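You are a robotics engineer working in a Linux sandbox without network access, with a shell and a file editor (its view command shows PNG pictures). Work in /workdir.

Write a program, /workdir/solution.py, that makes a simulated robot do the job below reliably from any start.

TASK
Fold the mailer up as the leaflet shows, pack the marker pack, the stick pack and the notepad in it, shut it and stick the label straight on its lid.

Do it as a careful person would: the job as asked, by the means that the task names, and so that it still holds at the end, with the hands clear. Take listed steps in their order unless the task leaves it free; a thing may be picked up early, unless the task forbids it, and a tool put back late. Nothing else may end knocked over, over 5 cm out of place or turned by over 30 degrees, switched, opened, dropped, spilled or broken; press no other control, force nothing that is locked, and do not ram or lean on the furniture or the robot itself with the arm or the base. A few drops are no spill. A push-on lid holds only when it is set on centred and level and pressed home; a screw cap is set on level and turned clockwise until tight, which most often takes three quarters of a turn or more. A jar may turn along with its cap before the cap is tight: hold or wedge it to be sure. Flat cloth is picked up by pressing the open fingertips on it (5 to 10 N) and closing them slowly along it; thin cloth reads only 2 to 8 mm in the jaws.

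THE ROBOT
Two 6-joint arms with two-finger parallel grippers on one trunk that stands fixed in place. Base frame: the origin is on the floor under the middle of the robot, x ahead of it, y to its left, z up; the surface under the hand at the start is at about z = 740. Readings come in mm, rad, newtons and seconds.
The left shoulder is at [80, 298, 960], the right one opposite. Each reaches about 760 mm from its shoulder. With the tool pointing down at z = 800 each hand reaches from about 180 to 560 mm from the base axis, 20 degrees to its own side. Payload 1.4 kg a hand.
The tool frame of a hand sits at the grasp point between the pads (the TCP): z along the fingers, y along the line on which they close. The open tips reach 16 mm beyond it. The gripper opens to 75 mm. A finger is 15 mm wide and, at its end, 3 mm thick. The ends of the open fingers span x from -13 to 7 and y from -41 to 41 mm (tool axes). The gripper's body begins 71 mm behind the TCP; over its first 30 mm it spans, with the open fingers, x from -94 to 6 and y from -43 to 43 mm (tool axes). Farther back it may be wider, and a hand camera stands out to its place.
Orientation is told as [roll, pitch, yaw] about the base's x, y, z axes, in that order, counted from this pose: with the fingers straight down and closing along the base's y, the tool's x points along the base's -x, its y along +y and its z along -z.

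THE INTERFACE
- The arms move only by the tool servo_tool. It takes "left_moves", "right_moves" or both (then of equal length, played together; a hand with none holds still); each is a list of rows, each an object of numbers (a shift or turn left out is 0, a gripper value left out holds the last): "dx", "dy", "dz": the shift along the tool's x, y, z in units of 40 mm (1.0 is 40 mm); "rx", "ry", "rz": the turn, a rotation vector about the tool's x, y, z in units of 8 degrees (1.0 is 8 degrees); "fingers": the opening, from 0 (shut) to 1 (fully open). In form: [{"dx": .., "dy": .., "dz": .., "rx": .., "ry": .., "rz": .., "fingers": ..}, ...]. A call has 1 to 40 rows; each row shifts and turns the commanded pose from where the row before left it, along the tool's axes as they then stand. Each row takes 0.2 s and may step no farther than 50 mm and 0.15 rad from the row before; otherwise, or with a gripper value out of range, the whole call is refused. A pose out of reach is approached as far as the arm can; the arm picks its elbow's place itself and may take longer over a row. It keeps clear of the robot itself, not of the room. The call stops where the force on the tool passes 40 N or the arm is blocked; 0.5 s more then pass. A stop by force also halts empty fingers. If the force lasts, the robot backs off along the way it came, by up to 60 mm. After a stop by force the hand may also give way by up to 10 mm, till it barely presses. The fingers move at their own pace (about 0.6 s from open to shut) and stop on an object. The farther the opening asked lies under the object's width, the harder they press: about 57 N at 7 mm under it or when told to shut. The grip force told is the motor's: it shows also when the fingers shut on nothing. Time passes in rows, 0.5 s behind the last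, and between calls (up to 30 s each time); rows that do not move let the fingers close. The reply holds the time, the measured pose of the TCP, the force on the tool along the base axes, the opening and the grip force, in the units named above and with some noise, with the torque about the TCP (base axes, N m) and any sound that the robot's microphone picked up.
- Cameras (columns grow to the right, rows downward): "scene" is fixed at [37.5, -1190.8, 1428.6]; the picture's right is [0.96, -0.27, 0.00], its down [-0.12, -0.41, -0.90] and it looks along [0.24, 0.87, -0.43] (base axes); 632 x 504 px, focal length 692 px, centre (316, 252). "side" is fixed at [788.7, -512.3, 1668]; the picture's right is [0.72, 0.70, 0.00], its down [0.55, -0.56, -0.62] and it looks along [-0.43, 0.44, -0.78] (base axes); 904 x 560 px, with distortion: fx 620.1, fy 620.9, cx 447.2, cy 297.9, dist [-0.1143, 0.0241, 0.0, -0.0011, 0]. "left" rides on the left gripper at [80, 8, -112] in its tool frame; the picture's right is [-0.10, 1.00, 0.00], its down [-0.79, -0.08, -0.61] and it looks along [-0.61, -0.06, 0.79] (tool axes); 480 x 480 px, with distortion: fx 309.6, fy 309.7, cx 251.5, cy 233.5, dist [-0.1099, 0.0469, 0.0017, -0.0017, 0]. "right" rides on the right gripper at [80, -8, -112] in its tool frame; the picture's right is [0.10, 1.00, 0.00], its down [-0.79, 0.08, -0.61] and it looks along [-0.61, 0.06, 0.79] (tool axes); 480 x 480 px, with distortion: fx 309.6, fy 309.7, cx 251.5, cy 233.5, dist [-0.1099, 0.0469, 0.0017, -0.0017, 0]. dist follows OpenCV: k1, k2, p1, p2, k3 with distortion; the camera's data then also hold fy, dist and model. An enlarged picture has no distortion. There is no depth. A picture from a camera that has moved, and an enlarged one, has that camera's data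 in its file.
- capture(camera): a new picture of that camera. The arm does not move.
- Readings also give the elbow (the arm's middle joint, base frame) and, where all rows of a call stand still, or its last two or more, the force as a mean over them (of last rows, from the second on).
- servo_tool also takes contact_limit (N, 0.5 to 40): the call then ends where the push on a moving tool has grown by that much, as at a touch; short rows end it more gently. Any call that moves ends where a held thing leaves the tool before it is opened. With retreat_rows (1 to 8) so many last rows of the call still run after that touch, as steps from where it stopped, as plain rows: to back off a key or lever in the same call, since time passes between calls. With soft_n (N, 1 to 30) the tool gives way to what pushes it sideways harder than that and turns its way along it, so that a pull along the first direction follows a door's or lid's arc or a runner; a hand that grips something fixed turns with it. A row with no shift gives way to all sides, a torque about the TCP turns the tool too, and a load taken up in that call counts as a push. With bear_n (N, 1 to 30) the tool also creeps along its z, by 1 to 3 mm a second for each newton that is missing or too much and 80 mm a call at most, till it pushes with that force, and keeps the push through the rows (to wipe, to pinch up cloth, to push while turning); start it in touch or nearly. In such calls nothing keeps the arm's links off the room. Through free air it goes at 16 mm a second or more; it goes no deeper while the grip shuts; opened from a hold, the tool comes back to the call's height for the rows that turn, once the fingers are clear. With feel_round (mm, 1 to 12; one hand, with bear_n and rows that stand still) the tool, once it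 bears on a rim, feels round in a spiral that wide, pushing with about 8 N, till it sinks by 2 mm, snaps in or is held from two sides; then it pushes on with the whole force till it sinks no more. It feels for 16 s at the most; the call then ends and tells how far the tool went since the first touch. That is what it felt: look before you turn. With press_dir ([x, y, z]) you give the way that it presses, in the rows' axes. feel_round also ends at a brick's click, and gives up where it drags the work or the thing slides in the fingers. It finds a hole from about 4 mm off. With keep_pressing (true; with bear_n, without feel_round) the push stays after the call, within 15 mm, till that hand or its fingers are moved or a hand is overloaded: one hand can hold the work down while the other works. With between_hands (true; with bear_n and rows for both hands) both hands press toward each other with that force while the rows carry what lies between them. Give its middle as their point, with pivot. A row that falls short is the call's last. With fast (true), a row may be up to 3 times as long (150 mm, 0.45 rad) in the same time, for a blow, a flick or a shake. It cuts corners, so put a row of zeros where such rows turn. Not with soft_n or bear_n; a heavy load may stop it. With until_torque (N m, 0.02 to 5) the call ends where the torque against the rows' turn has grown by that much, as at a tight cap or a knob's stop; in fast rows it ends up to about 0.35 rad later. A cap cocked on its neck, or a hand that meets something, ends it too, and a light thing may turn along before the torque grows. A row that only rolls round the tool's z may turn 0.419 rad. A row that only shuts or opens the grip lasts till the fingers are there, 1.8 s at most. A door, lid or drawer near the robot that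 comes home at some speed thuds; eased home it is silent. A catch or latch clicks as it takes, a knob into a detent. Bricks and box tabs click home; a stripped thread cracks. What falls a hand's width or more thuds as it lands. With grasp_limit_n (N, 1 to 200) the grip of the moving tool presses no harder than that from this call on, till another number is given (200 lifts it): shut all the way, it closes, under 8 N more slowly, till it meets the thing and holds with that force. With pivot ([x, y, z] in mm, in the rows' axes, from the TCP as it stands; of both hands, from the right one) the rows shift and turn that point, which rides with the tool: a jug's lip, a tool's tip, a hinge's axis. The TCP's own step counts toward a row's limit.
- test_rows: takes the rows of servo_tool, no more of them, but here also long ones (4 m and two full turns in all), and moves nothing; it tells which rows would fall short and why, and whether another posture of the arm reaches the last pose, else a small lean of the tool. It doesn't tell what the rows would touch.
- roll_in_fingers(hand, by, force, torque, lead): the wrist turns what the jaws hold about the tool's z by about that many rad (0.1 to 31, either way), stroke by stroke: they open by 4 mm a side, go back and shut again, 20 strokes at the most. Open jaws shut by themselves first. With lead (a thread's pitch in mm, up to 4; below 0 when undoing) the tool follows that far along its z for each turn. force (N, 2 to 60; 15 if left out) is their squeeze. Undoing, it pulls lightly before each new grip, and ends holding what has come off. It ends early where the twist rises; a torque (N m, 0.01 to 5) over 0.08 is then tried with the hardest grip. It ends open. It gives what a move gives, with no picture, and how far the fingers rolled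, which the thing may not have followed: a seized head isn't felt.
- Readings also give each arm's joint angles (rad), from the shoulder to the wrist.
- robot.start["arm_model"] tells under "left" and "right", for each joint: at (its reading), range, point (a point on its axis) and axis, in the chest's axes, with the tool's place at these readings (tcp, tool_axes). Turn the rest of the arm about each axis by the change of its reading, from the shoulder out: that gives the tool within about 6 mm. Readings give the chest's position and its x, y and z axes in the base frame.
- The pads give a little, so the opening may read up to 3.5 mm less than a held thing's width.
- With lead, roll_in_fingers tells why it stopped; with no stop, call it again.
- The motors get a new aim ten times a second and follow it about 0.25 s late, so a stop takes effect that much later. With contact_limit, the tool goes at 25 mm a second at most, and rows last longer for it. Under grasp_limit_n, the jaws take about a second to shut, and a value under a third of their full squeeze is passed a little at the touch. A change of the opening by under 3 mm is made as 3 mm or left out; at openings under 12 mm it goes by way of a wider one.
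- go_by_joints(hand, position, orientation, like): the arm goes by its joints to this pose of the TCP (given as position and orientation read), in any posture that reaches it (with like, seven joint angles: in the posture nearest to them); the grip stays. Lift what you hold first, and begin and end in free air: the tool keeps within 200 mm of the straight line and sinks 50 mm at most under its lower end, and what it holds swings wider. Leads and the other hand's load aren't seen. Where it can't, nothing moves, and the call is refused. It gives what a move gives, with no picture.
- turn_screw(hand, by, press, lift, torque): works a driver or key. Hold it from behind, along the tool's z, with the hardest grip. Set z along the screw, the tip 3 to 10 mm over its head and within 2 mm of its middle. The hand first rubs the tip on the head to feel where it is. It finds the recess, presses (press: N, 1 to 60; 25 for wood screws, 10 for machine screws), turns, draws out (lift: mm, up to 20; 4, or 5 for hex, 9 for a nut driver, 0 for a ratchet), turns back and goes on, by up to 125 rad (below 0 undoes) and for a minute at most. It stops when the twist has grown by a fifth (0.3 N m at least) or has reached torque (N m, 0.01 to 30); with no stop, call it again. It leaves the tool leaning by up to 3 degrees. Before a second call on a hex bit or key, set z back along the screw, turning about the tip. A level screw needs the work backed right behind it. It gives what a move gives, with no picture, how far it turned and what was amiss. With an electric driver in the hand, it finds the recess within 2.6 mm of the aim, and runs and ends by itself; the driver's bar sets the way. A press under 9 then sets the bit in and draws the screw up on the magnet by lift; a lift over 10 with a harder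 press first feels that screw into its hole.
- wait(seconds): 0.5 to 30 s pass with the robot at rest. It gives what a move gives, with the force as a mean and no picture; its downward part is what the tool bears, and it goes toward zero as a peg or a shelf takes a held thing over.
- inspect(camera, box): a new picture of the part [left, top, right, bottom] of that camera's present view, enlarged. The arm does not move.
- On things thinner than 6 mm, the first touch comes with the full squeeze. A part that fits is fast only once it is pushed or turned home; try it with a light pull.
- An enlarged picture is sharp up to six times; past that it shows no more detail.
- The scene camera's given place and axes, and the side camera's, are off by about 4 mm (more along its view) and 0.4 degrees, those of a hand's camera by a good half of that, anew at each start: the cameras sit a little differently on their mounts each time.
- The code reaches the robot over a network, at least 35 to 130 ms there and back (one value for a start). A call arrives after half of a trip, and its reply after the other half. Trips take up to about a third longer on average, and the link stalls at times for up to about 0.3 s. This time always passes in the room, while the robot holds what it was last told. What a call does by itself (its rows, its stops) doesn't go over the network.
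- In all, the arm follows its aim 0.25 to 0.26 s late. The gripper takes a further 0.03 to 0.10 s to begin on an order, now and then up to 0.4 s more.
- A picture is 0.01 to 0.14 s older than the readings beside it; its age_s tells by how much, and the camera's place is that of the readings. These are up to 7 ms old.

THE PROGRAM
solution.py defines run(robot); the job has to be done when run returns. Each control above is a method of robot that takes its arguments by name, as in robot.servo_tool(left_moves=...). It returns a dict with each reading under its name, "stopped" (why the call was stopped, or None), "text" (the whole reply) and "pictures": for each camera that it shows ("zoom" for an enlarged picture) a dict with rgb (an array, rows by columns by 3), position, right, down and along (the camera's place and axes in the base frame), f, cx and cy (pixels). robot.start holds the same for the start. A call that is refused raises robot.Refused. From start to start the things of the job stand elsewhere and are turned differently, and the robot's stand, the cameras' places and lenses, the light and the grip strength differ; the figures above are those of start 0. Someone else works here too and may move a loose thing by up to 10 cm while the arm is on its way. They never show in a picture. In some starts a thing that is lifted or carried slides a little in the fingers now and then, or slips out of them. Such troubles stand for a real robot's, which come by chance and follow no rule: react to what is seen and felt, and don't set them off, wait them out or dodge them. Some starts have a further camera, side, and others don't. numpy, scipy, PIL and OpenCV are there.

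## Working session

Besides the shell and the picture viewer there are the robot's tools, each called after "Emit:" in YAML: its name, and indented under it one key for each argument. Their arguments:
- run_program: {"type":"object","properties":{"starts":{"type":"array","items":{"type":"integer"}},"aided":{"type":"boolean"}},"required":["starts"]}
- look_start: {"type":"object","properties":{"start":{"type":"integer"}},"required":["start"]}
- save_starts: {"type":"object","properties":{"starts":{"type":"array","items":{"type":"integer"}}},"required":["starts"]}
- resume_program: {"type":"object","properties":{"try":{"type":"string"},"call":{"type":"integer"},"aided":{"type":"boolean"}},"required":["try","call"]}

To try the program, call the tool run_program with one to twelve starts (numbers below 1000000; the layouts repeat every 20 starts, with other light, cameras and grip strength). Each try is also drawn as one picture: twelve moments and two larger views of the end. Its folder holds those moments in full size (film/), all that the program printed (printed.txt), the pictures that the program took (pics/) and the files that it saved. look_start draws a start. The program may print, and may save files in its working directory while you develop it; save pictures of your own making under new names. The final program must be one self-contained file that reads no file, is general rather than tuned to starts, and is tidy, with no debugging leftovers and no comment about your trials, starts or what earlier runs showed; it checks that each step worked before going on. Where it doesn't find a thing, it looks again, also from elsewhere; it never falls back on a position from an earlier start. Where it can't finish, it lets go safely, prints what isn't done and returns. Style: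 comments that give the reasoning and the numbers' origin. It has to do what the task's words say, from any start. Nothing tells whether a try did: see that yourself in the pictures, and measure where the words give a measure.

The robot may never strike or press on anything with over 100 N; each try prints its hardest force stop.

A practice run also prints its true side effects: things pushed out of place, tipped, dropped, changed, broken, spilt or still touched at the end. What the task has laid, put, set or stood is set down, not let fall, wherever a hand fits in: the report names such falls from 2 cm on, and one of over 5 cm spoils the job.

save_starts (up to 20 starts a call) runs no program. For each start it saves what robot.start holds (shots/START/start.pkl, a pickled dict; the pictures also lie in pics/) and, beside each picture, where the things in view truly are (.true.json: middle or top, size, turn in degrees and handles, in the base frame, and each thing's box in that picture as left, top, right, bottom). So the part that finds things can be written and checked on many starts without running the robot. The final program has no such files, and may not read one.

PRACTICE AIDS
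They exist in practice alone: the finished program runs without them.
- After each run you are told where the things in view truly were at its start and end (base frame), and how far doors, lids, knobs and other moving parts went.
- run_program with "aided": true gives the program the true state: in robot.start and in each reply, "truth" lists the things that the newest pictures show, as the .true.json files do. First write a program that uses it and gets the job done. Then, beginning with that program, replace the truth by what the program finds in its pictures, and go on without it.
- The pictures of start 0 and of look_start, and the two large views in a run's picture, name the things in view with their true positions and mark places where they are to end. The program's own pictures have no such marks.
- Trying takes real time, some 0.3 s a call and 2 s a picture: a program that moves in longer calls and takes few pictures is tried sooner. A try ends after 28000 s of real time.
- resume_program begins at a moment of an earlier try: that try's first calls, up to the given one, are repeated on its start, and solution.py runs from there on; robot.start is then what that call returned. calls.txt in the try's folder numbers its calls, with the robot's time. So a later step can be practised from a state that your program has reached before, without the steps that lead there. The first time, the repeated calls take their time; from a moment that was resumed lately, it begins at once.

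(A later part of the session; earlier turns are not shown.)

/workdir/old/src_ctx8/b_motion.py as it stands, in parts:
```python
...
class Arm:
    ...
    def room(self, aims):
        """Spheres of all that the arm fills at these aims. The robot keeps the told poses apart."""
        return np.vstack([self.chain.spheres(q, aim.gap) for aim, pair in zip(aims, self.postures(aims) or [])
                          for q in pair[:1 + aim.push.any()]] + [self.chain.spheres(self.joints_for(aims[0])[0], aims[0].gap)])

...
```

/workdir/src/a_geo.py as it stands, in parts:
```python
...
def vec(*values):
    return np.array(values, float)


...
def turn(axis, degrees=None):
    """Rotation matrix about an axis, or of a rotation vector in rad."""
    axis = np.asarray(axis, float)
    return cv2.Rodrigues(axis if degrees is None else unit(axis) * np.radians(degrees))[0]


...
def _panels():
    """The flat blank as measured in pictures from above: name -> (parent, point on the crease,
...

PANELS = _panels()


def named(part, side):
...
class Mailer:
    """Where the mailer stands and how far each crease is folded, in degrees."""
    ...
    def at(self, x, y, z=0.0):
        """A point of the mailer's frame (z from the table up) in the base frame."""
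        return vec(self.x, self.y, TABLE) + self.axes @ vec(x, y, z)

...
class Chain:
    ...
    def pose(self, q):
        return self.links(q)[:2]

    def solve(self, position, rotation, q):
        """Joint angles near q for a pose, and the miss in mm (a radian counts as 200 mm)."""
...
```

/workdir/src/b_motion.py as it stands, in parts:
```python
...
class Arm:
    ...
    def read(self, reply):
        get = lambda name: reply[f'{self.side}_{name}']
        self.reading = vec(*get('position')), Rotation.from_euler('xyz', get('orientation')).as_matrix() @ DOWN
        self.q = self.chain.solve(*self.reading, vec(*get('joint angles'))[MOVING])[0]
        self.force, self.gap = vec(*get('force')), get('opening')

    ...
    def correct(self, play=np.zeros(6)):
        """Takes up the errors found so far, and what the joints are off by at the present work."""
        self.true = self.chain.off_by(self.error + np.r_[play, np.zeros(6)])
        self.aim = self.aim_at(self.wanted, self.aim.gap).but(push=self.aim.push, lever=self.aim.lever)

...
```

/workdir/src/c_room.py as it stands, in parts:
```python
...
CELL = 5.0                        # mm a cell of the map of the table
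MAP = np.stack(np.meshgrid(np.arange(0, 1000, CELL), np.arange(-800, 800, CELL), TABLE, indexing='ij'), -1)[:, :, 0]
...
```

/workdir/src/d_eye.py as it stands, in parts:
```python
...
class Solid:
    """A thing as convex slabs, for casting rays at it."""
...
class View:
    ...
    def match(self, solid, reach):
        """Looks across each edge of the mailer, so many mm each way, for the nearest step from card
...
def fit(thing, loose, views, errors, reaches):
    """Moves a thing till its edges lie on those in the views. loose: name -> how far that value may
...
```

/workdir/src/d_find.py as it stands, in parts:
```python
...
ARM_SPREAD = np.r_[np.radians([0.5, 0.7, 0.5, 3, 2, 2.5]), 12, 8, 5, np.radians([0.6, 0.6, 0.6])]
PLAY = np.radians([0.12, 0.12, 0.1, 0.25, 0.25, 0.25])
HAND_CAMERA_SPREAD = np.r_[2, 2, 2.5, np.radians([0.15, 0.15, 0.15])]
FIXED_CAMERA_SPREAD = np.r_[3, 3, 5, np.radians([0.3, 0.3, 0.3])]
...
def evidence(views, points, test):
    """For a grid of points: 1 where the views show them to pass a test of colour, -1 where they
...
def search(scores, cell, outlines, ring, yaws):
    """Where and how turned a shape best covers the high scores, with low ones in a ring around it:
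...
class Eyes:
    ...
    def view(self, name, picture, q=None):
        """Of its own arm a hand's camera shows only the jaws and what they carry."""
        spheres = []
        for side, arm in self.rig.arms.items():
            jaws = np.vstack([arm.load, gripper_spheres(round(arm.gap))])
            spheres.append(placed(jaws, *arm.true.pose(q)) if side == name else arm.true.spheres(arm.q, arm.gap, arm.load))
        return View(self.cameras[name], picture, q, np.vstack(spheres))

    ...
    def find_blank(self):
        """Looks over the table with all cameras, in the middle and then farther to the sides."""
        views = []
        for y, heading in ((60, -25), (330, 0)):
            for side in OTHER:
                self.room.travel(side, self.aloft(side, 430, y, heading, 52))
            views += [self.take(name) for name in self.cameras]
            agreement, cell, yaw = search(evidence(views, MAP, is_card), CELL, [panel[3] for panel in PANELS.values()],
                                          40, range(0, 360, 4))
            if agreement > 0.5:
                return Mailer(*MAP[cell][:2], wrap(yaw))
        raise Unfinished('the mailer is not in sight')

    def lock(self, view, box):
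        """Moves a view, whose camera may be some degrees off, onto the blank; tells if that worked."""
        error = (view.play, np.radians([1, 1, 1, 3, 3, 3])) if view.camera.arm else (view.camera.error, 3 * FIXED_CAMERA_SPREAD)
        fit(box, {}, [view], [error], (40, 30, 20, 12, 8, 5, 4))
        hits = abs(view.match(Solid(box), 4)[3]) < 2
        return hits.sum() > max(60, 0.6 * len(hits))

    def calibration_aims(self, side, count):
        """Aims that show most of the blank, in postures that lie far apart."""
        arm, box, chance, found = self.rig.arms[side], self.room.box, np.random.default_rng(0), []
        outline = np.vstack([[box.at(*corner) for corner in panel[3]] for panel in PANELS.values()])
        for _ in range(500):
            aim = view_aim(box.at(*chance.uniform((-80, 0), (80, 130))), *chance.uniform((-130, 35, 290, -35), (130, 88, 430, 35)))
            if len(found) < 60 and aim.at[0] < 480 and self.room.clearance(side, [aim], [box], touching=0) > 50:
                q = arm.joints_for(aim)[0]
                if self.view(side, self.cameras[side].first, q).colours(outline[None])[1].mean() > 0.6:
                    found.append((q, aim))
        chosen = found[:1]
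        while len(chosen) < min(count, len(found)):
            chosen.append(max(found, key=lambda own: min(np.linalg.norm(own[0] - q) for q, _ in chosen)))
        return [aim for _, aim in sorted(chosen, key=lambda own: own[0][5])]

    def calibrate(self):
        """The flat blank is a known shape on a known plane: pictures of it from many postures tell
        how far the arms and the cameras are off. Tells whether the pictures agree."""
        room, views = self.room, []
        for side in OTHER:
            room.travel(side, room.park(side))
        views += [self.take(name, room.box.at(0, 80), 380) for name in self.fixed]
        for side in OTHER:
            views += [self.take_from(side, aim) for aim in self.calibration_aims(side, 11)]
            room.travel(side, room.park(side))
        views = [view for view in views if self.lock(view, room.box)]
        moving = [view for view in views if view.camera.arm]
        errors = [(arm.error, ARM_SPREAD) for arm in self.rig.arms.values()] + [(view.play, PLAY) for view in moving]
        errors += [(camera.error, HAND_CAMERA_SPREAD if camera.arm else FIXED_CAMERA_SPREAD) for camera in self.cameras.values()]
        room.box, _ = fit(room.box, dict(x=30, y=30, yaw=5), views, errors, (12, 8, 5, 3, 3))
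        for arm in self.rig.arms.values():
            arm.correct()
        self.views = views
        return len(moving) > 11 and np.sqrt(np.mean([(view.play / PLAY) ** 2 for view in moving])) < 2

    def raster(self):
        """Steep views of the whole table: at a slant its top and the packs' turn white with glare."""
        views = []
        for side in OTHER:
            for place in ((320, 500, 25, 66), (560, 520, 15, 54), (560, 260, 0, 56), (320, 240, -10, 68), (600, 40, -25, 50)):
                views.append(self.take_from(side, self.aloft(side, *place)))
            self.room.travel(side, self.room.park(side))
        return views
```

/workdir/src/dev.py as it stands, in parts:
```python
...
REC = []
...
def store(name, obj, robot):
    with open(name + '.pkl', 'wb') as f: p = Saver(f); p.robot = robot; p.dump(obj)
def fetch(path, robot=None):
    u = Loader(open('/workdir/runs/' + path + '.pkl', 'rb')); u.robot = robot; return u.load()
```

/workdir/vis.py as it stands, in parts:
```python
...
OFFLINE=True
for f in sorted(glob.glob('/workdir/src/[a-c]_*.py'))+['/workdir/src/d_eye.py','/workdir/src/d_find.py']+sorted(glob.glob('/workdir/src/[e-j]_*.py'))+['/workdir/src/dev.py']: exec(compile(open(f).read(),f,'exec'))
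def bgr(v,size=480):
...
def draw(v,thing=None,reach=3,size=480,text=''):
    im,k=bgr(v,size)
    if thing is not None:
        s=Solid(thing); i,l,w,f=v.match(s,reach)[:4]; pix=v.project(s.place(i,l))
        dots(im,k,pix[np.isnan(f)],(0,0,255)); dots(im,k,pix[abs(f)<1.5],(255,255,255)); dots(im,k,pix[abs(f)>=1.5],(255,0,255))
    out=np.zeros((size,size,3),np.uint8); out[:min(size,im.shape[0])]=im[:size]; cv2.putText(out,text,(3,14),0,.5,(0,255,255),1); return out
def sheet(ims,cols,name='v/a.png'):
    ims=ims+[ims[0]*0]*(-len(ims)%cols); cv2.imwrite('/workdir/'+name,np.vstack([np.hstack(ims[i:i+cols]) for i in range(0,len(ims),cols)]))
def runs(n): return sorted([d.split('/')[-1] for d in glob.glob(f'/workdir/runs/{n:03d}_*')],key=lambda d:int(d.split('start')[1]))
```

Emit:
run_program:
  starts: [0,3,4,13,14,19]
  aided: true

```text
start 0: the program ran to its end; ended at 112 s after 78 calls; force stops 0; side effects: none; picture: runs/082_start0/film.png
truly, at the start (base frame, mm): mailer middle [355.0, 52.0, 741.0], turned -175.0 degrees; marker pack middle [563.0, 260.0, 750.0], turned -115.0 degrees; mailer inside top [355.0, 48.0, 743.0], turned -175.0 degrees; stick pack middle [463.0, 258.0, 750.0], turned 108.0 degrees; notepad middle [357.0, 299.0, 749.0], turned -25.0 degrees; label middle [359.0, -420.0, 815.0], turned -77.0 degrees; mailer front wall middle [346.0, 148.0, 741.0], turned to 0.0 degrees (shut 90.0, open 0.0); mailer right back ear middle [234.0, -54.0, 741.0], turned to 0.0 degrees (shut 90.0, open 0.0); mailer right lid wing middle [255.0, -150.0, 741.0], turned to 0.0 degrees (shut 90.0, open 0.0); mailer left front ear middle [475.0, 158.0, 741.0], turned to -0.0 degrees (shut 90.0, open 0.0); mailer back wall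 middle [363.0, -44.0, 741.0], turned to -0.0 degrees (shut 90.0, open 0.0); mailer right front ear middle [218.0, 136.0, 741.0], turned to -0.0 degrees (shut 90.0, open 0.0); mailer right outer wall middle [219.0, 41.0, 741.0], turned to -0.0 degrees (shut 90.0, open 0.0); mailer right wall top middle [183.0, 37.0, 741.0], turned to -0.0 degrees (shut 90.0, open 0.0); mailer lid middle [371.0, -139.0, 741.0], turned to 0.0 degrees (shut 90.0, open 0.0); mailer right inner wall middle [148.0, 35.0, 741.0], turned to -0.0 degrees (shut 90.0, open 0.0)
truly, at the end (base frame, mm): mailer middle [355.0, 52.0, 741.0], turned -175.0 degrees; marker pack middle [563.0, 260.0, 750.0], turned -115.0 degrees; mailer inside top [355.0, 48.0, 743.0], turned -175.0 degrees; stick pack middle [463.0, 258.0, 750.0], turned 108.0 degrees; notepad middle [357.0, 299.0, 749.0], turned -25.0 degrees; label middle [359.0, -420.0, 815.0], turned -77.0 degrees; label feeder middle [398.0, -411.0, 777.0], turned -77.0 degrees; mailer tuck flap middle [378.0, -230.0, 741.0], turned to -0.0 degrees (shut 90.0, open 0.0); mailer right lid wing middle [255.0, -150.0, 741.0], turned to 0.0 degrees (shut 90.0, open 0.0); mailer front wall middle [346.0, 148.0, 741.0], turned to 0.0 degrees (shut 90.0, open 0.0); mailer lid middle [371.0, -139.0, 741.0], turned to 0.0 degrees (shut 90.0, open 0.0); mailer right front ear middle [218.0, 136.0, 741.0], turned to -0.0 degrees (shut 90.0, open 0.0); mailer left front ear middle [475.0, 158.0, 741.0], turned to -0.0 degrees (shut 90.0, open 0.0); mailer left lid wing middle [487.0, -130.0, 741.0], turned to 0.0 degrees (shut 90.0, open 0.0); mailer right back ear middle [234.0, -54.0, 741.0], turned to 0.0 degrees (shut 90.0, open 0.0); mailer back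 wall middle [363.0, -44.0, 741.0], turned to -0.0 degrees (shut 90.0, open 0.0)
truly, parts that move: mailer front wall turns from 90 (shut) to 0 (open) degrees: 0 at the start, 0 to 0 on the way, 0 at the end; mailer right back ear turns from 90 (shut) to 0 (open) degrees: 0 at the start, 0 to 0 on the way, 0 at the end; mailer right lid wing turns from 90 (shut) to 0 (open) degrees: 0 at the start, 0 to 0 on the way, 0 at the end; mailer left front ear turns from 90 (shut) to 0 (open) degrees: -0 at the start, -0 to -0 on the way, -0 at the end; mailer back wall turns from 90 (shut) to 0 (open) degrees: -0 at the start, -0 to -0 on the way, -0 at the end; mailer right front ear turns from 90 (shut) to 0 (open) degrees: -0 at the start, -0 to -0 on the way, -0 at the end; mailer right outer wall turns from 90 (shut) to 0 (open) degrees: -0 at the start, -0 to -0 on the way, -0 at the end; mailer right wall top turns from 90 (shut) to 0 (open) degrees: -0 at the start, -0 to -0 on the way, -0 at the end

start 3: the program ran to its end; ended at 107 s after 78 calls; force stops 0; side effects: none; picture: runs/082_start3/film.png
truly, at the start (base frame, mm): mailer middle [466.0, -85.0, 741.0], turned -114.0 degrees; marker pack middle [701.0, 332.0, 750.0], turned 63.0 degrees; mailer inside top [469.0, -87.0, 743.0], turned -114.0 degrees; stick pack middle [558.0, 290.0, 750.0], turned 19.0 degrees; notepad middle [425.0, 200.0, 749.0], turned 117.0 degrees; label middle [405.0, -472.0, 815.0], turned -52.0 degrees; label feeder middle [437.0, -447.0, 777.0], turned -52.0 degrees; mailer right inner wall middle [382.0, -275.0, 741.0], turned to 0.0 degrees (shut 90.0, open 0.0); mailer right wall top middle [396.0, -243.0, 741.0], turned to 0.0 degrees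 (shut 90.0, open 0.0); pink display bottle middle [440.0, 836.0, 797.0], turned -91.0 degrees; mailer right outer wall middle [411.0, -210.0, 741.0], turned to 0.0 degrees (shut 90.0, open 0.0); mailer right back ear middle [501.0, -241.0, 741.0], turned to 0.0 degrees (shut 90.0, open 0.0); mailer right front ear middle [327.0, -165.0, 741.0], turned to -0.0 degrees (shut 90.0, open 0.0); blue display bottle middle [525.0, 836.0, 797.0], turned -80.0 degrees; mailer right lid wing middle [595.0, -269.0, 741.0], turned to 0.0 degrees (shut 90.0, open 0.0)
truly, at the end (base frame, mm): mailer middle [466.0, -85.0, 741.0], turned -114.0 degrees; marker pack middle [701.0, 332.0, 750.0], turned 63.0 degrees; mailer inside top [469.0, -87.0, 743.0], turned -114.0 degrees; stick pack middle [558.0, 290.0, 750.0], turned 19.0 degrees; notepad middle [425.0, 200.0, 749.0], turned 117.0 degrees; label middle [405.0, -472.0, 815.0], turned -52.0 degrees; mailer right inner wall middle [382.0, -275.0, 741.0], turned to 0.0 degrees (shut 90.0, open 0.0); mailer right wall top middle [396.0, -243.0, 741.0], turned to 0.0 degrees (shut 90.0, open 0.0); label feeder middle [437.0, -447.0, 777.0], turned -52.0 degrees; mailer right outer wall middle [411.0, -210.0, 741.0], turned to 0.0 degrees (shut 90.0, open 0.0); mailer right front ear middle [327.0, -165.0, 741.0], turned to -0.0 degrees (shut 90.0, open 0.0); mailer right back ear middle [501.0, -241.0, 741.0], turned to 0.0 degrees (shut 90.0, open 0.0); mailer left front ear middle [430.0, 71.0, 741.0], turned to -0.0 degrees (shut 90.0, open 0.0); mailer front wall middle [378.0, -46.0, 741.0], turned to 0.0 degrees (shut 90.0, open 0.0); mailer right lid wing middle [595.0, -269.0, 741.0], turned to 0.0 degrees (shut 90.0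, open 0.0); mailer back wall middle [554.0, -124.0, 741.0], turned to -0.0 degrees (shut 90.0, open 0.0)
truly, parts that move: mailer right inner wall turns from 90 (shut) to 0 (open) degrees: 0 at the start, 0 to 0 on the way, 0 at the end; mailer right wall top turns from 90 (shut) to 0 (open) degrees: 0 at the start, 0 to 0 on the way, 0 at the end; mailer right outer wall turns from 90 (shut) to 0 (open) degrees: 0 at the start, 0 to 0 on the way, 0 at the end; mailer right back ear turns from 90 (shut) to 0 (open) degrees: 0 at the start, 0 to 0 on the way, 0 at the end; mailer right front ear turns from 90 (shut) to 0 (open) degrees: -0 at the start, -0 to -0 on the way, -0 at the end; mailer right lid wing turns from 90 (shut) to 0 (open) degrees: 0 at the start, 0 to 0 on the way, 0 at the end; mailer left front ear turns from 90 (shut) to 0 (open) degrees: -0 at the start, -0 to -0 on the way, -0 at the end; mailer front wall turns from 90 (shut) to 0 (open) degrees: 0 at the start, 0 to 0 on the way, 0 at the end

start 4: the program ran to its end; ended at 113 s after 78 calls; force stops 0; side effects: none; picture: runs/082_start4/film.png
truly, at the start (base frame, mm): mailer middle [413.0, 218.0, 741.0], turned -141.0 degrees; marker pack middle [323.0, 533.0, 750.0], turned -141.0 degrees; mailer inside top [415.0, 215.0, 743.0], turned -141.0 degrees; stick pack middle [453.0, 467.0, 750.0], turned -58.0 degrees; notepad middle [234.0, 398.0, 749.0], turned -104.0 degrees; label middle [385.0, -205.0, 815.0], turned -102.0 degrees; mailer right inner wall middle [252.0, 87.0, 741.0], turned to 0.0 degrees (shut 90.0, open 0.0); mailer right wall top middle [280.0, 109.0, 741.0], turned to 0.0 degrees (shut 90.0, open 0.0); mailer right outer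 wall middle [307.0, 132.0, 741.0], turned to 0.0 degrees (shut 90.0, open 0.0); mailer right back ear middle [373.0, 63.0, 741.0], turned to 0.0 degrees (shut 90.0, open 0.0); mailer right front ear middle [253.0, 210.0, 741.0], turned to -0.0 degrees (shut 90.0, open 0.0); mailer right lid wing middle [445.0, -5.0, 741.0], turned to 0.0 degrees (shut 90.0, open 0.0); mailer back wall middle [474.0, 143.0, 741.0], turned to -0.0 degrees (shut 90.0, open 0.0); mailer lid middle [534.0, 70.0, 741.0], turned to 0.0 degrees (shut 90.0, open 0.0); label feeder middle [425.0, -214.0, 777.0], turned -102.0 degrees; mailer front wall middle [352.0, 292.0, 741.0], turned to 0.0 degrees (shut 90.0, open 0.0)
truly, at the end (base frame, mm): mailer middle [413.0, 218.0, 741.0], turned -141.0 degrees; marker pack middle [323.0, 533.0, 750.0], turned -141.0 degrees; mailer inside top [415.0, 215.0, 743.0], turned -141.0 degrees; stick pack middle [453.0, 467.0, 750.0], turned -58.0 degrees; notepad middle [234.0, 398.0, 749.0], turned -104.0 degrees; label middle [385.0, -205.0, 815.0], turned -102.0 degrees; mailer front wall middle [352.0, 292.0, 741.0], turned to 0.0 degrees (shut 90.0, open 0.0); mailer right front ear middle [253.0, 210.0, 741.0], turned to -0.0 degrees (shut 90.0, open 0.0); label feeder middle [425.0, -214.0, 777.0], turned -102.0 degrees; mailer left front ear middle [452.0, 373.0, 741.0], turned to -0.0 degrees (shut 90.0, open 0.0); mailer right outer wall middle [307.0, 132.0, 741.0], turned to 0.0 degrees (shut 90.0, open 0.0); mailer right wall top middle [280.0, 109.0, 741.0], turned to 0.0 degrees (shut 90.0, open 0.0); mailer left outer wall middle [518.0, 304.0, 741.0], turned to 0.0 degrees (shut 90.0, open 0.0); mailer right inner wall middle [252.0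, 87.0, 741.0], turned to 0.0 degrees (shut 90.0, open 0.0); mailer left wall top middle [546.0, 327.0, 741.0], turned to 0.0 degrees (shut 90.0, open 0.0); mailer back wall middle [474.0, 143.0, 741.0], turned to -0.0 degrees (shut 90.0, open 0.0)
truly, parts that move: mailer right inner wall turns from 90 (shut) to 0 (open) degrees: 0 at the start, 0 to 0 on the way, 0 at the end; mailer right wall top turns from 90 (shut) to 0 (open) degrees: 0 at the start, 0 to 0 on the way, 0 at the end; mailer right outer wall turns from 90 (shut) to 0 (open) degrees: 0 at the start, 0 to 0 on the way, 0 at the end; mailer right back ear turns from 90 (shut) to 0 (open) degrees: 0 at the start, 0 to 0 on the way, 0 at the end; mailer right front ear turns from 90 (shut) to 0 (open) degrees: -0 at the start, -0 to -0 on the way, -0 at the end; mailer right lid wing turns from 90 (shut) to 0 (open) degrees: 0 at the start, 0 to 0 on the way, 0 at the end; mailer back wall turns from 90 (shut) to 0 (open) degrees: -0 at the start, -0 to -0 on the way, -0 at the end; mailer lid turns from 90 (shut) to 0 (open) degrees: 0 at the start, 0 to 0 on the way, 0 at the end

start 13: the program ran to its end; ended at 112 s after 78 calls; force stops 0; side effects: none; picture: runs/082_start13/film.png
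truly, at the start (base frame, mm): mailer middle [494.0, -181.0, 741.0], turned -3.0 degrees; marker pack middle [583.0, 262.0, 750.0], turned -63.0 degrees; mailer inside top [494.0, -177.0, 743.0], turned -3.0 degrees; stick pack middle [366.0, 160.0, 750.0], turned 176.0 degrees; notepad middle [261.0, 206.0, 749.0], turned -70.0 degrees; label middle [515.0, -412.0, 815.0], turned -113.0 degrees; mailer left front ear middle [361.0, -270.0, 741.0], turned to -0.0 degrees (shut 90.0, open 0.0); label feeder middle [552.0, -428.0, 777.0], turned -113.0 degrees; mailer left inner wall middle [287.0, -172.0, 741.0], turned to 0.0 degrees (shut 90.0, open 0.0); mailer left wall top middle [322.0, -173.0, 741.0], turned to 0.0 degrees (shut 90.0, open 0.0); mailer front wall middle [489.0, -277.0, 741.0], turned to 0.0 degrees (shut 90.0, open 0.0); mailer left outer wall middle [358.0, -175.0, 741.0], turned to 0.0 degrees (shut 90.0, open 0.0)
truly, at the end (base frame, mm): mailer middle [494.0, -181.0, 741.0], turned -3.0 degrees; marker pack middle [583.0, 262.0, 750.0], turned -63.0 degrees; mailer inside top [494.0, -177.0, 743.0], turned -3.0 degrees; stick pack middle [366.0, 160.0, 750.0], turned 176.0 degrees; notepad middle [261.0, 206.0, 749.0], turned -70.0 degrees; label middle [515.0, -412.0, 815.0], turned -113.0 degrees; mailer left front ear middle [361.0, -270.0, 741.0], turned to -0.0 degrees (shut 90.0, open 0.0); mailer left inner wall middle [287.0, -172.0, 741.0], turned to 0.0 degrees (shut 90.0, open 0.0); mailer left wall top middle [322.0, -173.0, 741.0], turned to 0.0 degrees (shut 90.0, open 0.0); mailer left outer wall middle [358.0, -175.0, 741.0], turned to 0.0 degrees (shut 90.0, open 0.0); mailer front wall middle [489.0, -277.0,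 741.0], turned to 0.0 degrees (shut 90.0, open 0.0); label feeder middle [552.0, -428.0, 777.0], turned -113.0 degrees; mailer left back ear middle [370.0, -80.0, 741.0], turned to 0.0 degrees (shut 90.0, open 0.0); mailer tuck flap middle [507.0, 101.0, 741.0], turned to -0.0 degrees (shut 90.0, open 0.0); mailer left lid wing middle [386.0, 17.0, 741.0], turned to 0.0 degrees (shut 90.0, open 0.0); mailer back wall middle [498.0, -84.0, 741.0], turned to -0.0 degrees (shut 90.0, open 0.0)
truly, parts that move: mailer left front ear turns from 90 (shut) to 0 (open) degrees: -0 at the start, -0 to -0 on the way, -0 at the end; mailer left inner wall turns from 90 (shut) to 0 (open) degrees: 0 at the start, 0 to 0 on the way, 0 at the end; mailer left wall top turns from 90 (shut) to 0 (open) degrees: 0 at the start, 0 to 0 on the way, 0 at the end; mailer front wall turns from 90 (shut) to 0 (open) degrees: 0 at the start, 0 to 0 on the way, 0 at the end; mailer left outer wall turns from 90 (shut) to 0 (open) degrees: 0 at the start, 0 to 0 on the way, 0 at the end; mailer left lid wing turns from 90 (shut) to 0 (open) degrees: 0 at the start, 0 to 0 on the way, 0 at the end; mailer left back ear turns from 90 (shut) to 0 (open) degrees: 0 at the start, 0 to 0 on the way, 0 at the end; mailer tuck flap turns from 90 (shut) to 0 (open) degrees: -0 at the start, -0 to -0 on the way, -0 at the end

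start 14: the program ran to its end; ended at 116 s after 78 calls; force stops 0; side effects: none; picture: runs/082_start14/film.png
truly, at the start (base frame, mm): mailer middle [448.0, 75.0, 741.0], turned -79.0 degrees; marker pack middle [699.0, 331.0, 750.0], turned -55.0 degrees; mailer inside top [451.0, 76.0, 743.0], turned -79.0 degrees; stick pack middle [575.0, 340.0, 750.0], turned -163.0 degrees; notepad middle [391.0, 382.0, 749.0], turned -98.0 degrees; label middle [639.0, -242.0, 815.0], turned -122.0 degrees; mailer right front ear middle [379.0, -69.0, 741.0], turned to -0.0 degrees (shut 90.0, open 0.0); mailer front wall middle [353.0, 57.0, 741.0], turned to 0.0 degrees (shut 90.0, open 0.0); mailer right outer wall middle [474.0, -58.0, 741.0], turned to 0.0 degrees (shut 90.0, open 0.0); mailer right wall top middle [481.0, -93.0, 741.0], turned to 0.0 degrees (shut 90.0, open 0.0); mailer left front ear middle [329.0, 183.0, 741.0], turned to -0.0 degrees (shut 90.0, open 0.0); mailer right inner wall middle [488.0, -128.0, 741.0], turned to 0.0 degrees (shut 90.0, open 0.0); mailer left outer wall middle [421.0, 209.0, 741.0], turned to 0.0 degrees (shut 90.0, open 0.0); mailer right back ear middle [566.0, -33.0, 741.0], turned to 0.0 degrees (shut 90.0, open 0.0); mailer back wall middle [542.0, 94.0, 741.0], turned to -0.0 degrees (shut 90.0, open 0.0); mailer left inner wall middle [407.0, 278.0, 741.0], turned to 0.0 degrees (shut 90.0, open 0.0)
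truly, at the end (base frame, mm): mailer middle [448.0, 75.0, 741.0], turned -79.0 degrees; marker pack middle [699.0, 331.0, 750.0], turned -55.0 degrees; mailer inside top [451.0, 76.0, 743.0], turned -79.0 degrees; stick pack middle [575.0, 340.0, 750.0], turned -163.0 degrees; notepad middle [391.0, 382.0, 749.0], turned -98.0 degrees; label middle [639.0, -242.0, 815.0], turned -122.0 degrees; mailer left inner wall middle [407.0, 278.0, 741.0], turned to 0.0 degrees (shut 90.0, open 0.0); mailer left wall top middle [414.0, 244.0, 741.0], turned to 0.0 degrees (shut 90.0, open 0.0); mailer left front ear middle [329.0, 183.0, 741.0], turned to -0.0 degrees (shut 90.0, open 0.0); mailer left outer wall middle [421.0, 209.0, 741.0], turned to 0.0 degrees (shut 90.0, open 0.0); mailer left back ear middle [516.0, 220.0, 741.0], turned to 0.0 degrees (shut 90.0, open 0.0); mailer right front ear middle [379.0, -69.0, 741.0], turned to -0.0 degrees (shut 90.0, open 0.0); mailer front wall middle [353.0, 57.0, 741.0], turned to 0.0 degrees (shut 90.0, open 0.0); mailer right inner wall middle [488.0, -128.0, 741.0], turned to 0.0 degrees (shut 90.0, open 0.0); mailer right wall top middle [481.0, -93.0, 741.0], turned to 0.0 degrees (shut 90.0, open 0.0); mailer right outer wall middle [474.0, -58.0, 741.0], turned to 0.0 degrees (shut 90.0, open 0.0)
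truly, parts that move: mailer right front ear turns from 90 (shut) to 0 (open) degrees: -0 at the start, -0 to -0 on the way, -0 at the end; mailer front wall turns from 90 (shut) to 0 (open) degrees: 0 at the start, 0 to 0 on the way, 0 at the end; mailer right outer wall turns from 90 (shut) to 0 (open) degrees: 0 at the start, 0 to 0 on the way, 0 at the end; mailer right wall top turns from 90 (shut) to 0 (open) degrees: 0 at the start, 0 to 0 on the way, 0 at the end; mailer left front ear turns from 90 (shut) to 0 (open) degrees: -0 at the start, -0 to -0 on the way, -0 at the end; mailer right inner wall turns from 90 (shut) to 0 (open) degrees: 0 at the start, 0 to 0 on the way, 0 at the end; mailer left outer wall turns from 90 (shut) to 0 (open) degrees: 0 at the start, 0 to 0 on the way, 0 at the end; mailer right back ear turns from 90 (shut) to 0 (open) degrees: 0 at the start, 0 to 0 on the way, 0 at the end

start 19: the program ran to its end; ended at 106 s after 78 calls; force stops 0; side effects: none; picture: runs/082_start19/film.png
truly, at the start (base frame, mm): mailer middle [441.0, 41.0, 741.0], turned -94.0 degrees; marker pack middle [404.0, 420.0, 750.0], turned 45.0 degrees; mailer inside top [445.0, 41.0, 743.0], turned -94.0 degrees; stick pack middle [544.0, 448.0, 750.0], turned 0.0 degrees; notepad middle [583.0, 337.0, 749.0], turned 23.0 degrees; label middle [503.0, -336.0, 815.0], turned -74.0 degrees; mailer right front ear middle [337.0, -81.0, 741.0], turned to -0.0 degrees (shut 90.0, open 0.0); mailer front wall middle [345.0, 48.0, 741.0], turned to 0.0 degrees (shut 90.0, open 0.0); mailer right outer wall middle [432.0, -95.0, 741.0], turned to 0.0 degrees (shut 90.0, open 0.0); mailer right wall top middle [429.0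, -131.0, 741.0], turned to 0.0 degrees (shut 90.0, open 0.0); mailer right inner wall middle [427.0, -166.0, 741.0], turned to 0.0 degrees (shut 90.0, open 0.0); mailer left front ear middle [355.0, 176.0, 741.0], turned to -0.0 degrees (shut 90.0, open 0.0); mailer right back ear middle [527.0, -94.0, 741.0], turned to 0.0 degrees (shut 90.0, open 0.0); mailer back wall middle [538.0, 34.0, 741.0], turned to -0.0 degrees (shut 90.0, open 0.0); mailer left outer wall middle [451.0, 177.0, 741.0], turned to 0.0 degrees (shut 90.0, open 0.0); mailer left wall top middle [453.0, 212.0, 741.0], turned to 0.0 degrees (shut 90.0, open 0.0)
truly, at the end (base frame, mm): mailer middle [441.0, 41.0, 741.0], turned -94.0 degrees; marker pack middle [404.0, 420.0, 750.0], turned 45.0 degrees; mailer inside top [445.0, 41.0, 743.0], turned -94.0 degrees; stick pack middle [544.0, 448.0, 750.0], turned 0.0 degrees; notepad middle [583.0, 337.0, 749.0], turned 23.0 degrees; label middle [503.0, -336.0, 815.0], turned -74.0 degrees; mailer left front ear middle [355.0, 176.0, 741.0], turned to -0.0 degrees (shut 90.0, open 0.0); mailer left inner wall middle [456.0, 248.0, 741.0], turned to 0.0 degrees (shut 90.0, open 0.0); mailer left wall top middle [453.0, 212.0, 741.0], turned to 0.0 degrees (shut 90.0, open 0.0); mailer right inner wall middle [427.0, -166.0, 741.0], turned to 0.0 degrees (shut 90.0, open 0.0); mailer left outer wall middle [451.0, 177.0, 741.0], turned to 0.0 degrees (shut 90.0, open 0.0); label feeder middle [542.0, -325.0, 777.0], turned -74.0 degrees; mailer right wall top middle [429.0, -131.0, 741.0], turned to 0.0 degrees (shut 90.0, open 0.0); mailer right front ear middle [337.0, -81.0, 741.0], turned to -0.0 degrees (shut 90.0, open 0.0); mailer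 right outer wall middle [432.0, -95.0, 741.0], turned to 0.0 degrees (shut 90.0, open 0.0); mailer front wall middle [345.0, 48.0, 741.0], turned to 0.0 degrees (shut 90.0, open 0.0)
truly, parts that move: mailer right front ear turns from 90 (shut) to 0 (open) degrees: -0 at the start, -0 to -0 on the way, -0 at the end; mailer front wall turns from 90 (shut) to 0 (open) degrees: 0 at the start, 0 to 0 on the way, 0 at the end; mailer right outer wall turns from 90 (shut) to 0 (open) degrees: 0 at the start, 0 to 0 on the way, 0 at the end; mailer right wall top turns from 90 (shut) to 0 (open) degrees: 0 at the start, 0 to 0 on the way, 0 at the end; mailer right inner wall turns from 90 (shut) to 0 (open) degrees: 0 at the start, 0 to 0 on the way, 0 at the end; mailer left front ear turns from 90 (shut) to 0 (open) degrees: -0 at the start, -0 to -0 on the way, -0 at the end; mailer right back ear turns from 90 (shut) to 0 (open) degrees: 0 at the start, 0 to 0 on the way, 0 at the end; mailer back wall turns from 90 (shut) to 0 (open) degrees: -0 at the start, -0 to -0 on the way, -0 at the end
```

```bash
cd /workdir
for d in runs/082_*; do echo $d; cat $d/log.txt; done
```

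```text
runs/082_start0
found [360,60,-176]  true [355,52,-175]  0.6014493300000001
cal True 24 [355,52,-175]  play [0.5 0.3 0.2 0.6 0.6 0.5] 10.877644848000001
[-0.1  0.1  0.2 -0.8 -1.3 -0.7] [-0.9  2.   0.6] [ 0.5 -0.2  0.1]
[-0.1 -0.2  0.1 -2.9 -0.8  1.3] [-11.7  -3.5   2.6] [-0.3 -0.  -0.2]
end 78 11.996583822
runs/082_start13
found [505,-190,0]  true [494,-181,-3]  0.662452053
cal True 23 [491,-177,-3]  play [0.5 0.4 0.3 0.6 0.6 0.6] 9.861487437
[-0.1  0.2  0.4  1.9 -1.4  0.8] [7.9 8.5 0.8] [ 1.  -0.3  0.1]
[-0.1  0.1  0.5  1.1 -1.7 -1. ] [5.8 1.8 0.1] [-0.4 -0.1 -0.2]
end 78 10.905978289
runs/082_start14
found [450,70,-80]  true [448,75,-79]  0.6953570649999999
cal True 24 [444,75,-79]  play [0.5 0.4 0.2 0.5 0.4 0.5] 9.904871905
[-0.2  0.5  0.5  2.2 -1.3 -1.1] [7.9 0.6 0. ] [ 0.6 -0.6  0.3]
[ 0.   0.1 -0.2 -1.2 -0.4 -1.4] [-9.7 -0.6  0.2] [-0.9 -0.3  0.1]
end 78 10.972754997000001
runs/082_start19
found [440,40,-96]  true [441,41,-94]  0.7297177399999999
cal True 24 [442,43,-94]  play [0.6 0.3 0.2 0.7 0.6 0.6] 9.644266819
[-0.2 -0.   0.2  1.1 -1.9  0.5] [6.4 4.2 0.6] [0.8 0.  0.3]
[ 0.1  0.1  0.1 -0.3  2.  -1.6] [-1.5  6.4  0.4] [-0.6 -0.3  0.1]
end 78 10.705929238
runs/082_start3
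found [475,-85,-116]  true [466,-85,-114]  0.704570769
cal True 17 [461,-86,-114]  play [0.5 0.6 0.4 1.1 0.7 0.8] 8.410896488
[-0.3  0.5  0.1  5.9  0.6 -1.2] [18.8 -4.8 -0.3] [0.4 0.1 0.4]
[-0.2 -0.3  0.5  0.1 -1.1 -3.2] [-2.1  0.1  0.3] [-0.6  0.2 -0.3]
end 78 9.438175475
runs/082_start4
found [410,200,-140]  true [413,218,-141]  0.697553872
cal True 24 [415,214,-141]  play [0.5 1.  0.8 1.7 0.9 0.6] 11.591754610999999
[ 0.2 -0.1 -0.1 -0.7  1.6  2.4] [-2.  -3.7  0.2] [ 0.3  0.  -0.3]
[ 0.2 -0.4 -0.1 -3.3  1.  -5. ] [-14.3  -0.    0.5] [-0.4  0.1  0.3]
end 78 12.735767660999999
```

```bash
cd /workdir; cat > t1.py <<'EOF'
from vis import *
ims=[]
for r in ('082_start3','082_start4'):
    eyes,rec=fetch(r+'/rec'); box=eyes.room.box
    for v in rec:
        if v.tag!='cal': continue
        used=any(v is w for w in eyes.views); f=v.match(Solid(box),4)[3]
        z=v.play/PLAY
        if not used or abs(z).max()>2.5:
            print(r,v.name,v.n,used,z,len(f),(abs(f)<2).sum()); 
            if not used: v.play[:]=0
            ims.append(draw(v,box,4,320,f'{v.name} {v.n} {used}'))
sheet(ims,5)
EOF
python3 t1.py
```

```text
082_start3 left 12 False [-5.9 13.9  3.   3.1  5.5 -0.3] 272 0
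082_start3 left 14 False [ -3.8  14.1  -0.3  12.7  10.  -26.9] 131 4
082_start3 left 16 False [ 4.1  9.5 -5.9 11.5 16.4  4.4] 280 1
082_start3 left 18 False [-0.4  1.3  2.5 11.3  4.4 -5.3] 185 1
082_start3 left 20 False [-18.3  13.6 -10.6  -3.9   8.5 -18.1] 255 4
082_start3 left 26 False [-3.6 -0.2 -4.2 -7.2 -1.1 15.2] 175 8
082_start3 left 28 False [-23.4  23.7  -7.6   5.6   4.8 -21.9] 203 23
082_start4 right 35 True [-1.3  0.7  0.4  0.6  2.6  1.6] 238 219
082_start4 right 41 True [ 0.5 -4.  -3.1 -6.6 -2.9 -0.6] 193 90
```

View /workdir/v/a.png

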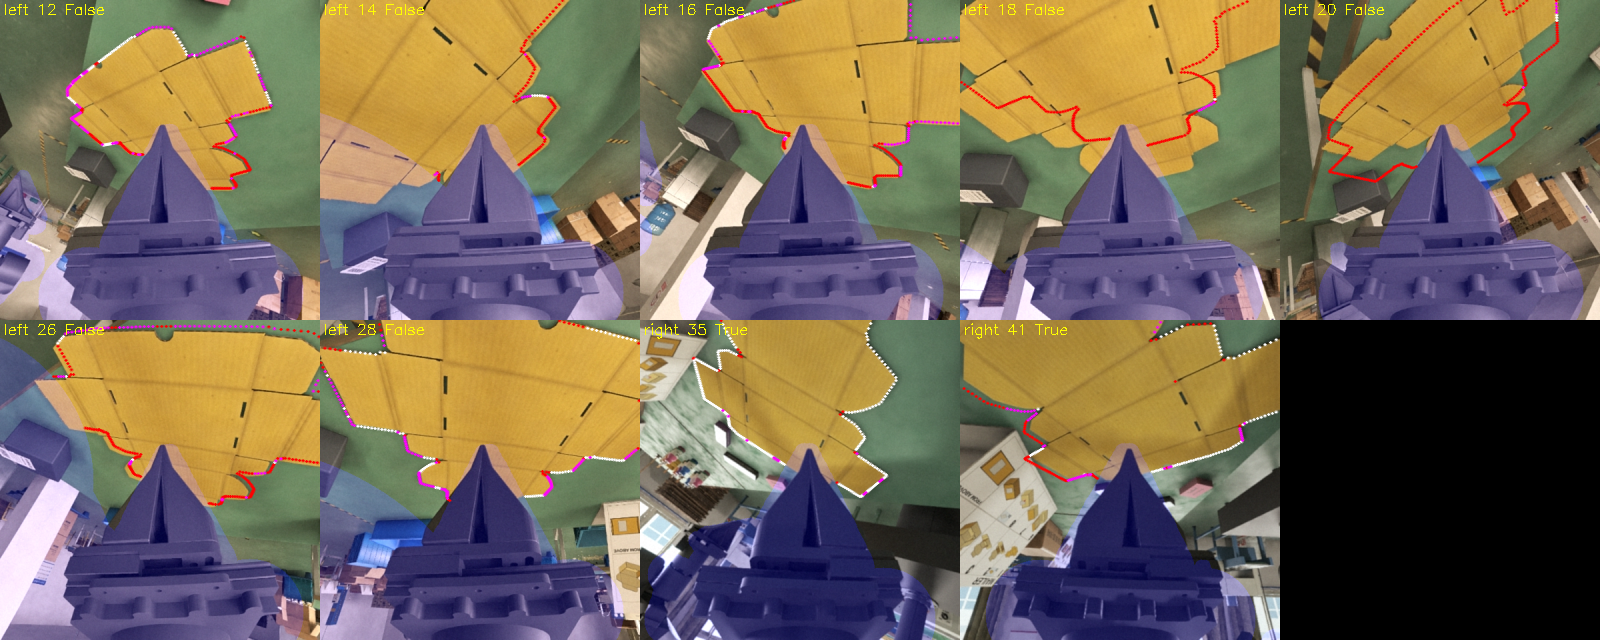

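```bash
cd /workdir; python3 - <<'EOF'
p='src/d_find.py'; s=open(p).read()
a=s.index('    def lock(self'); b=s.index('    def calibration_aims')
s=s[:a]+'''    def lock(self, view, rough):
        """Moves a view onto the blank and tells if that worked. At first a hand's camera may be some
        degrees off: then it is first shifted and turned by as much as the blank seems to be."""
        box, arm = self.room.box, view.camera.arm
        view.play[:] = 0
        if arm and rough:
            _, cell, yaw = search(evidence([view], MAP, is_card), CELL, BLANK, 40, box.yaw + np.arange(-12, 13, 3))
            (tcp, rot), back = arm.true.pose(view.q), turn(Z, box.yaw - yaw)
            view.play[:] = arm.true.solve(box.at(0, 0) + back @ (tcp - MAP[cell]), back @ rot, view.q)[0] - view.q
        error = (view.play, 10 * PLAY) if arm else (view.camera.error, 3 * FIXED_CAMERA_SPREAD)
        fit(box, {}, [view], [error], (40, 30, 20, 12, 8, 5, 4) if rough else (12, 8, 5, 4))
        hits = abs(view.match(Solid(box), 4)[3]) < 2
        return hits.sum() > max(60, 0.7 * len(hits))

'''+s[b:]
a=s.index("        views = [view for view in views if self.lock(view, room.box)]"); b=s.index('    def raster')
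s=s[:a]+'''        return self.adjust(views)

    def adjust(self, views):
        arms, room = self.rig.arms.values(), self.room
        for rough in (True, False):
            locked = [view for view in views if self.lock(view, rough)]
            moving = [view for view in locked if view.camera.arm]
            errors = [(arm.error, ARM_SPREAD) for arm in arms] + [(view.play, PLAY) for view in moving]
            errors += [(own.error, HAND_CAMERA_SPREAD if own.arm else FIXED_CAMERA_SPREAD) for own in self.cameras.values()]
            room.box, _ = fit(room.box, dict(x=30, y=30, yaw=5), locked, errors, (12, 8, 5, 3, 3))
            for arm in arms:
                arm.correct()
        self.views = locked
        return len(moving) > 0.7 * len(views) and np.mean([(view.play / PLAY) ** 2 for view in moving]) < 2

'''+s[b:]
s=s.replace("""search(evidence(views, MAP, is_card), CELL, [panel[3] for panel in PANELS.values()],
                                          40, range(0, 360, 4))""","search(evidence(views, MAP, is_card), CELL, BLANK, 40, range(0, 360, 4))")
s=s.replace("""        outline = np.vstack([[box.at(*corner) for corner in panel[3]] for panel in PANELS.values()])""","""        outline = np.array([box.at(*corner) for corner in np.vstack(BLANK)])""")
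open(p,'w').write(s)
p='src/a_geo.py'; s=open(p).read()
s=s.replace("PANELS = _panels()\n","PANELS = _panels()\nBLANK = [panel[3] for panel in PANELS.values()]\n")
open(p,'w').write(s)
EOF
cat > t1.py <<'EOF'
from vis import *
for r in runs(82):
    eyes,rec=fetch(r+'/rec'); T=rec[-1].truth
    for a in eyes.rig.arms.values(): a.error[:]=0; a.correct()
    for c in eyes.cameras.values(): c.error[:]=0
    eyes.room.box=Mailer(T.x+8,T.y-14,T.yaw+2); t=time.time(); V=[v for v in rec if v.tag=='cal']
    l=eyes.lock; n=[]; eyes.lock=lambda v,r:(n.append(l(v,r)),n[-1])[1]
    ok=eyes.adjust(V); del eyes.lock; b=eyes.room.box
    print(r,ok,sum(n[:24]),len(eyes.views),vec(b.x-T.x,b.y-T.y,b.yaw-T.yaw),np.sqrt(np.mean([(v.play/PLAY)**2 for v in eyes.views if v.camera.arm],0)),'%.1fs'%(time.time()-t))
    os.chdir('/workdir/runs/'+r); store('rec',(eyes,rec),None.__class__); os.chdir('/workdir')
EOF
sed -i 's/def fetch(path, robot=None):/def fetch(path, robot=NotImplemented):/' src/dev.py; sed -i 's/None.__class__/NotImplemented/' t1.py; python3 t1.py
```

```text
082_start0 True 22 24 [-0.3 -0.1 -0.3] [0.5 0.3 0.2 0.6 0.6 0.5] 8.0s
082_start3 False 13 13 [-4.6 -2.   0.2] [0.6 0.6 0.4 1.3 0.8 0.8] 6.5s
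082_start4 True 23 24 [ 1.6 -3.4  0.3] [0.5 1.  0.8 1.7 0.9 0.6] 8.4s
082_start13 True 21 24 [-2.8  3.8  0.4] [0.6 0.4 0.3 0.6 0.6 0.6] 7.9s
082_start14 True 24 24 [-4.2  0.2  0.1] [0.5 0.4 0.2 0.5 0.4 0.5] 7.9s
082_start19 True 23 24 [ 0.7  2.5 -0.2] [0.6 0.3 0.2 0.7 0.6 0.6] 8.1s
```

```bash
cd /workdir; cat > t1.py <<'EOF'
from vis import *
eyes,rec=fetch('082_start3/rec'); T=rec[-1].truth
for a in eyes.rig.arms.values(): a.error[:]=0; a.correct()
for c in eyes.cameras.values(): c.error[:]=0
box=eyes.room.box=Mailer(T.x+8,T.y-14,T.yaw+2); ims=[]
for v in [v for v in rec if v.tag=='cal' and v.name=='left'][:10]:
    v.play[:]=0; a,cell,yaw=search(evidence([v], MAP, is_card), CELL, BLANK, 40, box.yaw + np.arange(-12, 13, 3))
    ok=eyes.lock(v,True); print(round(a,2),MAP[cell][:2]-(box.x,box.y),yaw-box.yaw,ok,np.degrees(v.play),np.degrees(v.q)); ims.append(draw(v,box,4,300))
sheet(ims,5)
EOF
python3 t1.py
```

```text
0.5 [ 6. -6.] -3.0 False [ 0.9  3.5 -1.3  0.1  0.7  4.1] [ 12.9  40.6  59.4  73.9  60.8 -38.6]
0.35 [ 56. -56.] 12.0 False [-1.5  1.6 -0.1  3.1  0.4 -5.3] [ 44.6  36.9  73.4  40.7 104.5 -19.4]
0.36 [ -39. -121.] 12.0 False [ 0.2  3.8 -0.8 -0.7  2.3  2.6] [24.  29.6 81.8 47.9 59.6 -6.5]
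0.31 [ -24. -241.] 9.0 False [-0.4  0.1  0.2  2.4  0.5  0.6] [40.1 57.9 22.9 71.1 88.1 -1.1]
0.66 [-34. -26.] 3.0 False [-3.6  2.  -1.2 -2.2  0.1 -4.1] [ 62.   13.2 105.   34.2 113.8   3.9]
0.5 [ -4. -26.] -3.0 False [-2.6  3.4  0.1 -0.6  1.5 -2.7] [ 51.3  33.5  59.   71.2 100.   11.9]
0.41 [-14. -36.] 3.0 False [-5.6  2.5 -2.1  0.8 -1.4 -7.9] [ 66.5  33.4  80.8  50.3 125.2  17.9]
0.32 [-19. -46.] 12.0 False [ 0.6 -0.6  0.3  1.1  2.6 -3.5] [ 38.9  18.9 102.2  25.5  76.6  19.7]
0.36 [ 26. -91.] -12.0 False [-4.1  2.1 -0.8  1.5 -1.4 -5.2] [ 55.6  40.8  66.9  49.3 102.1  46.6]
0.42 [196. -81.] -12.0 False [-4.1  3.8 -1.4  1.4 -0.7 -5.9] [ 52.4  32.6  85.1  35.8 111.8  88.4]
```

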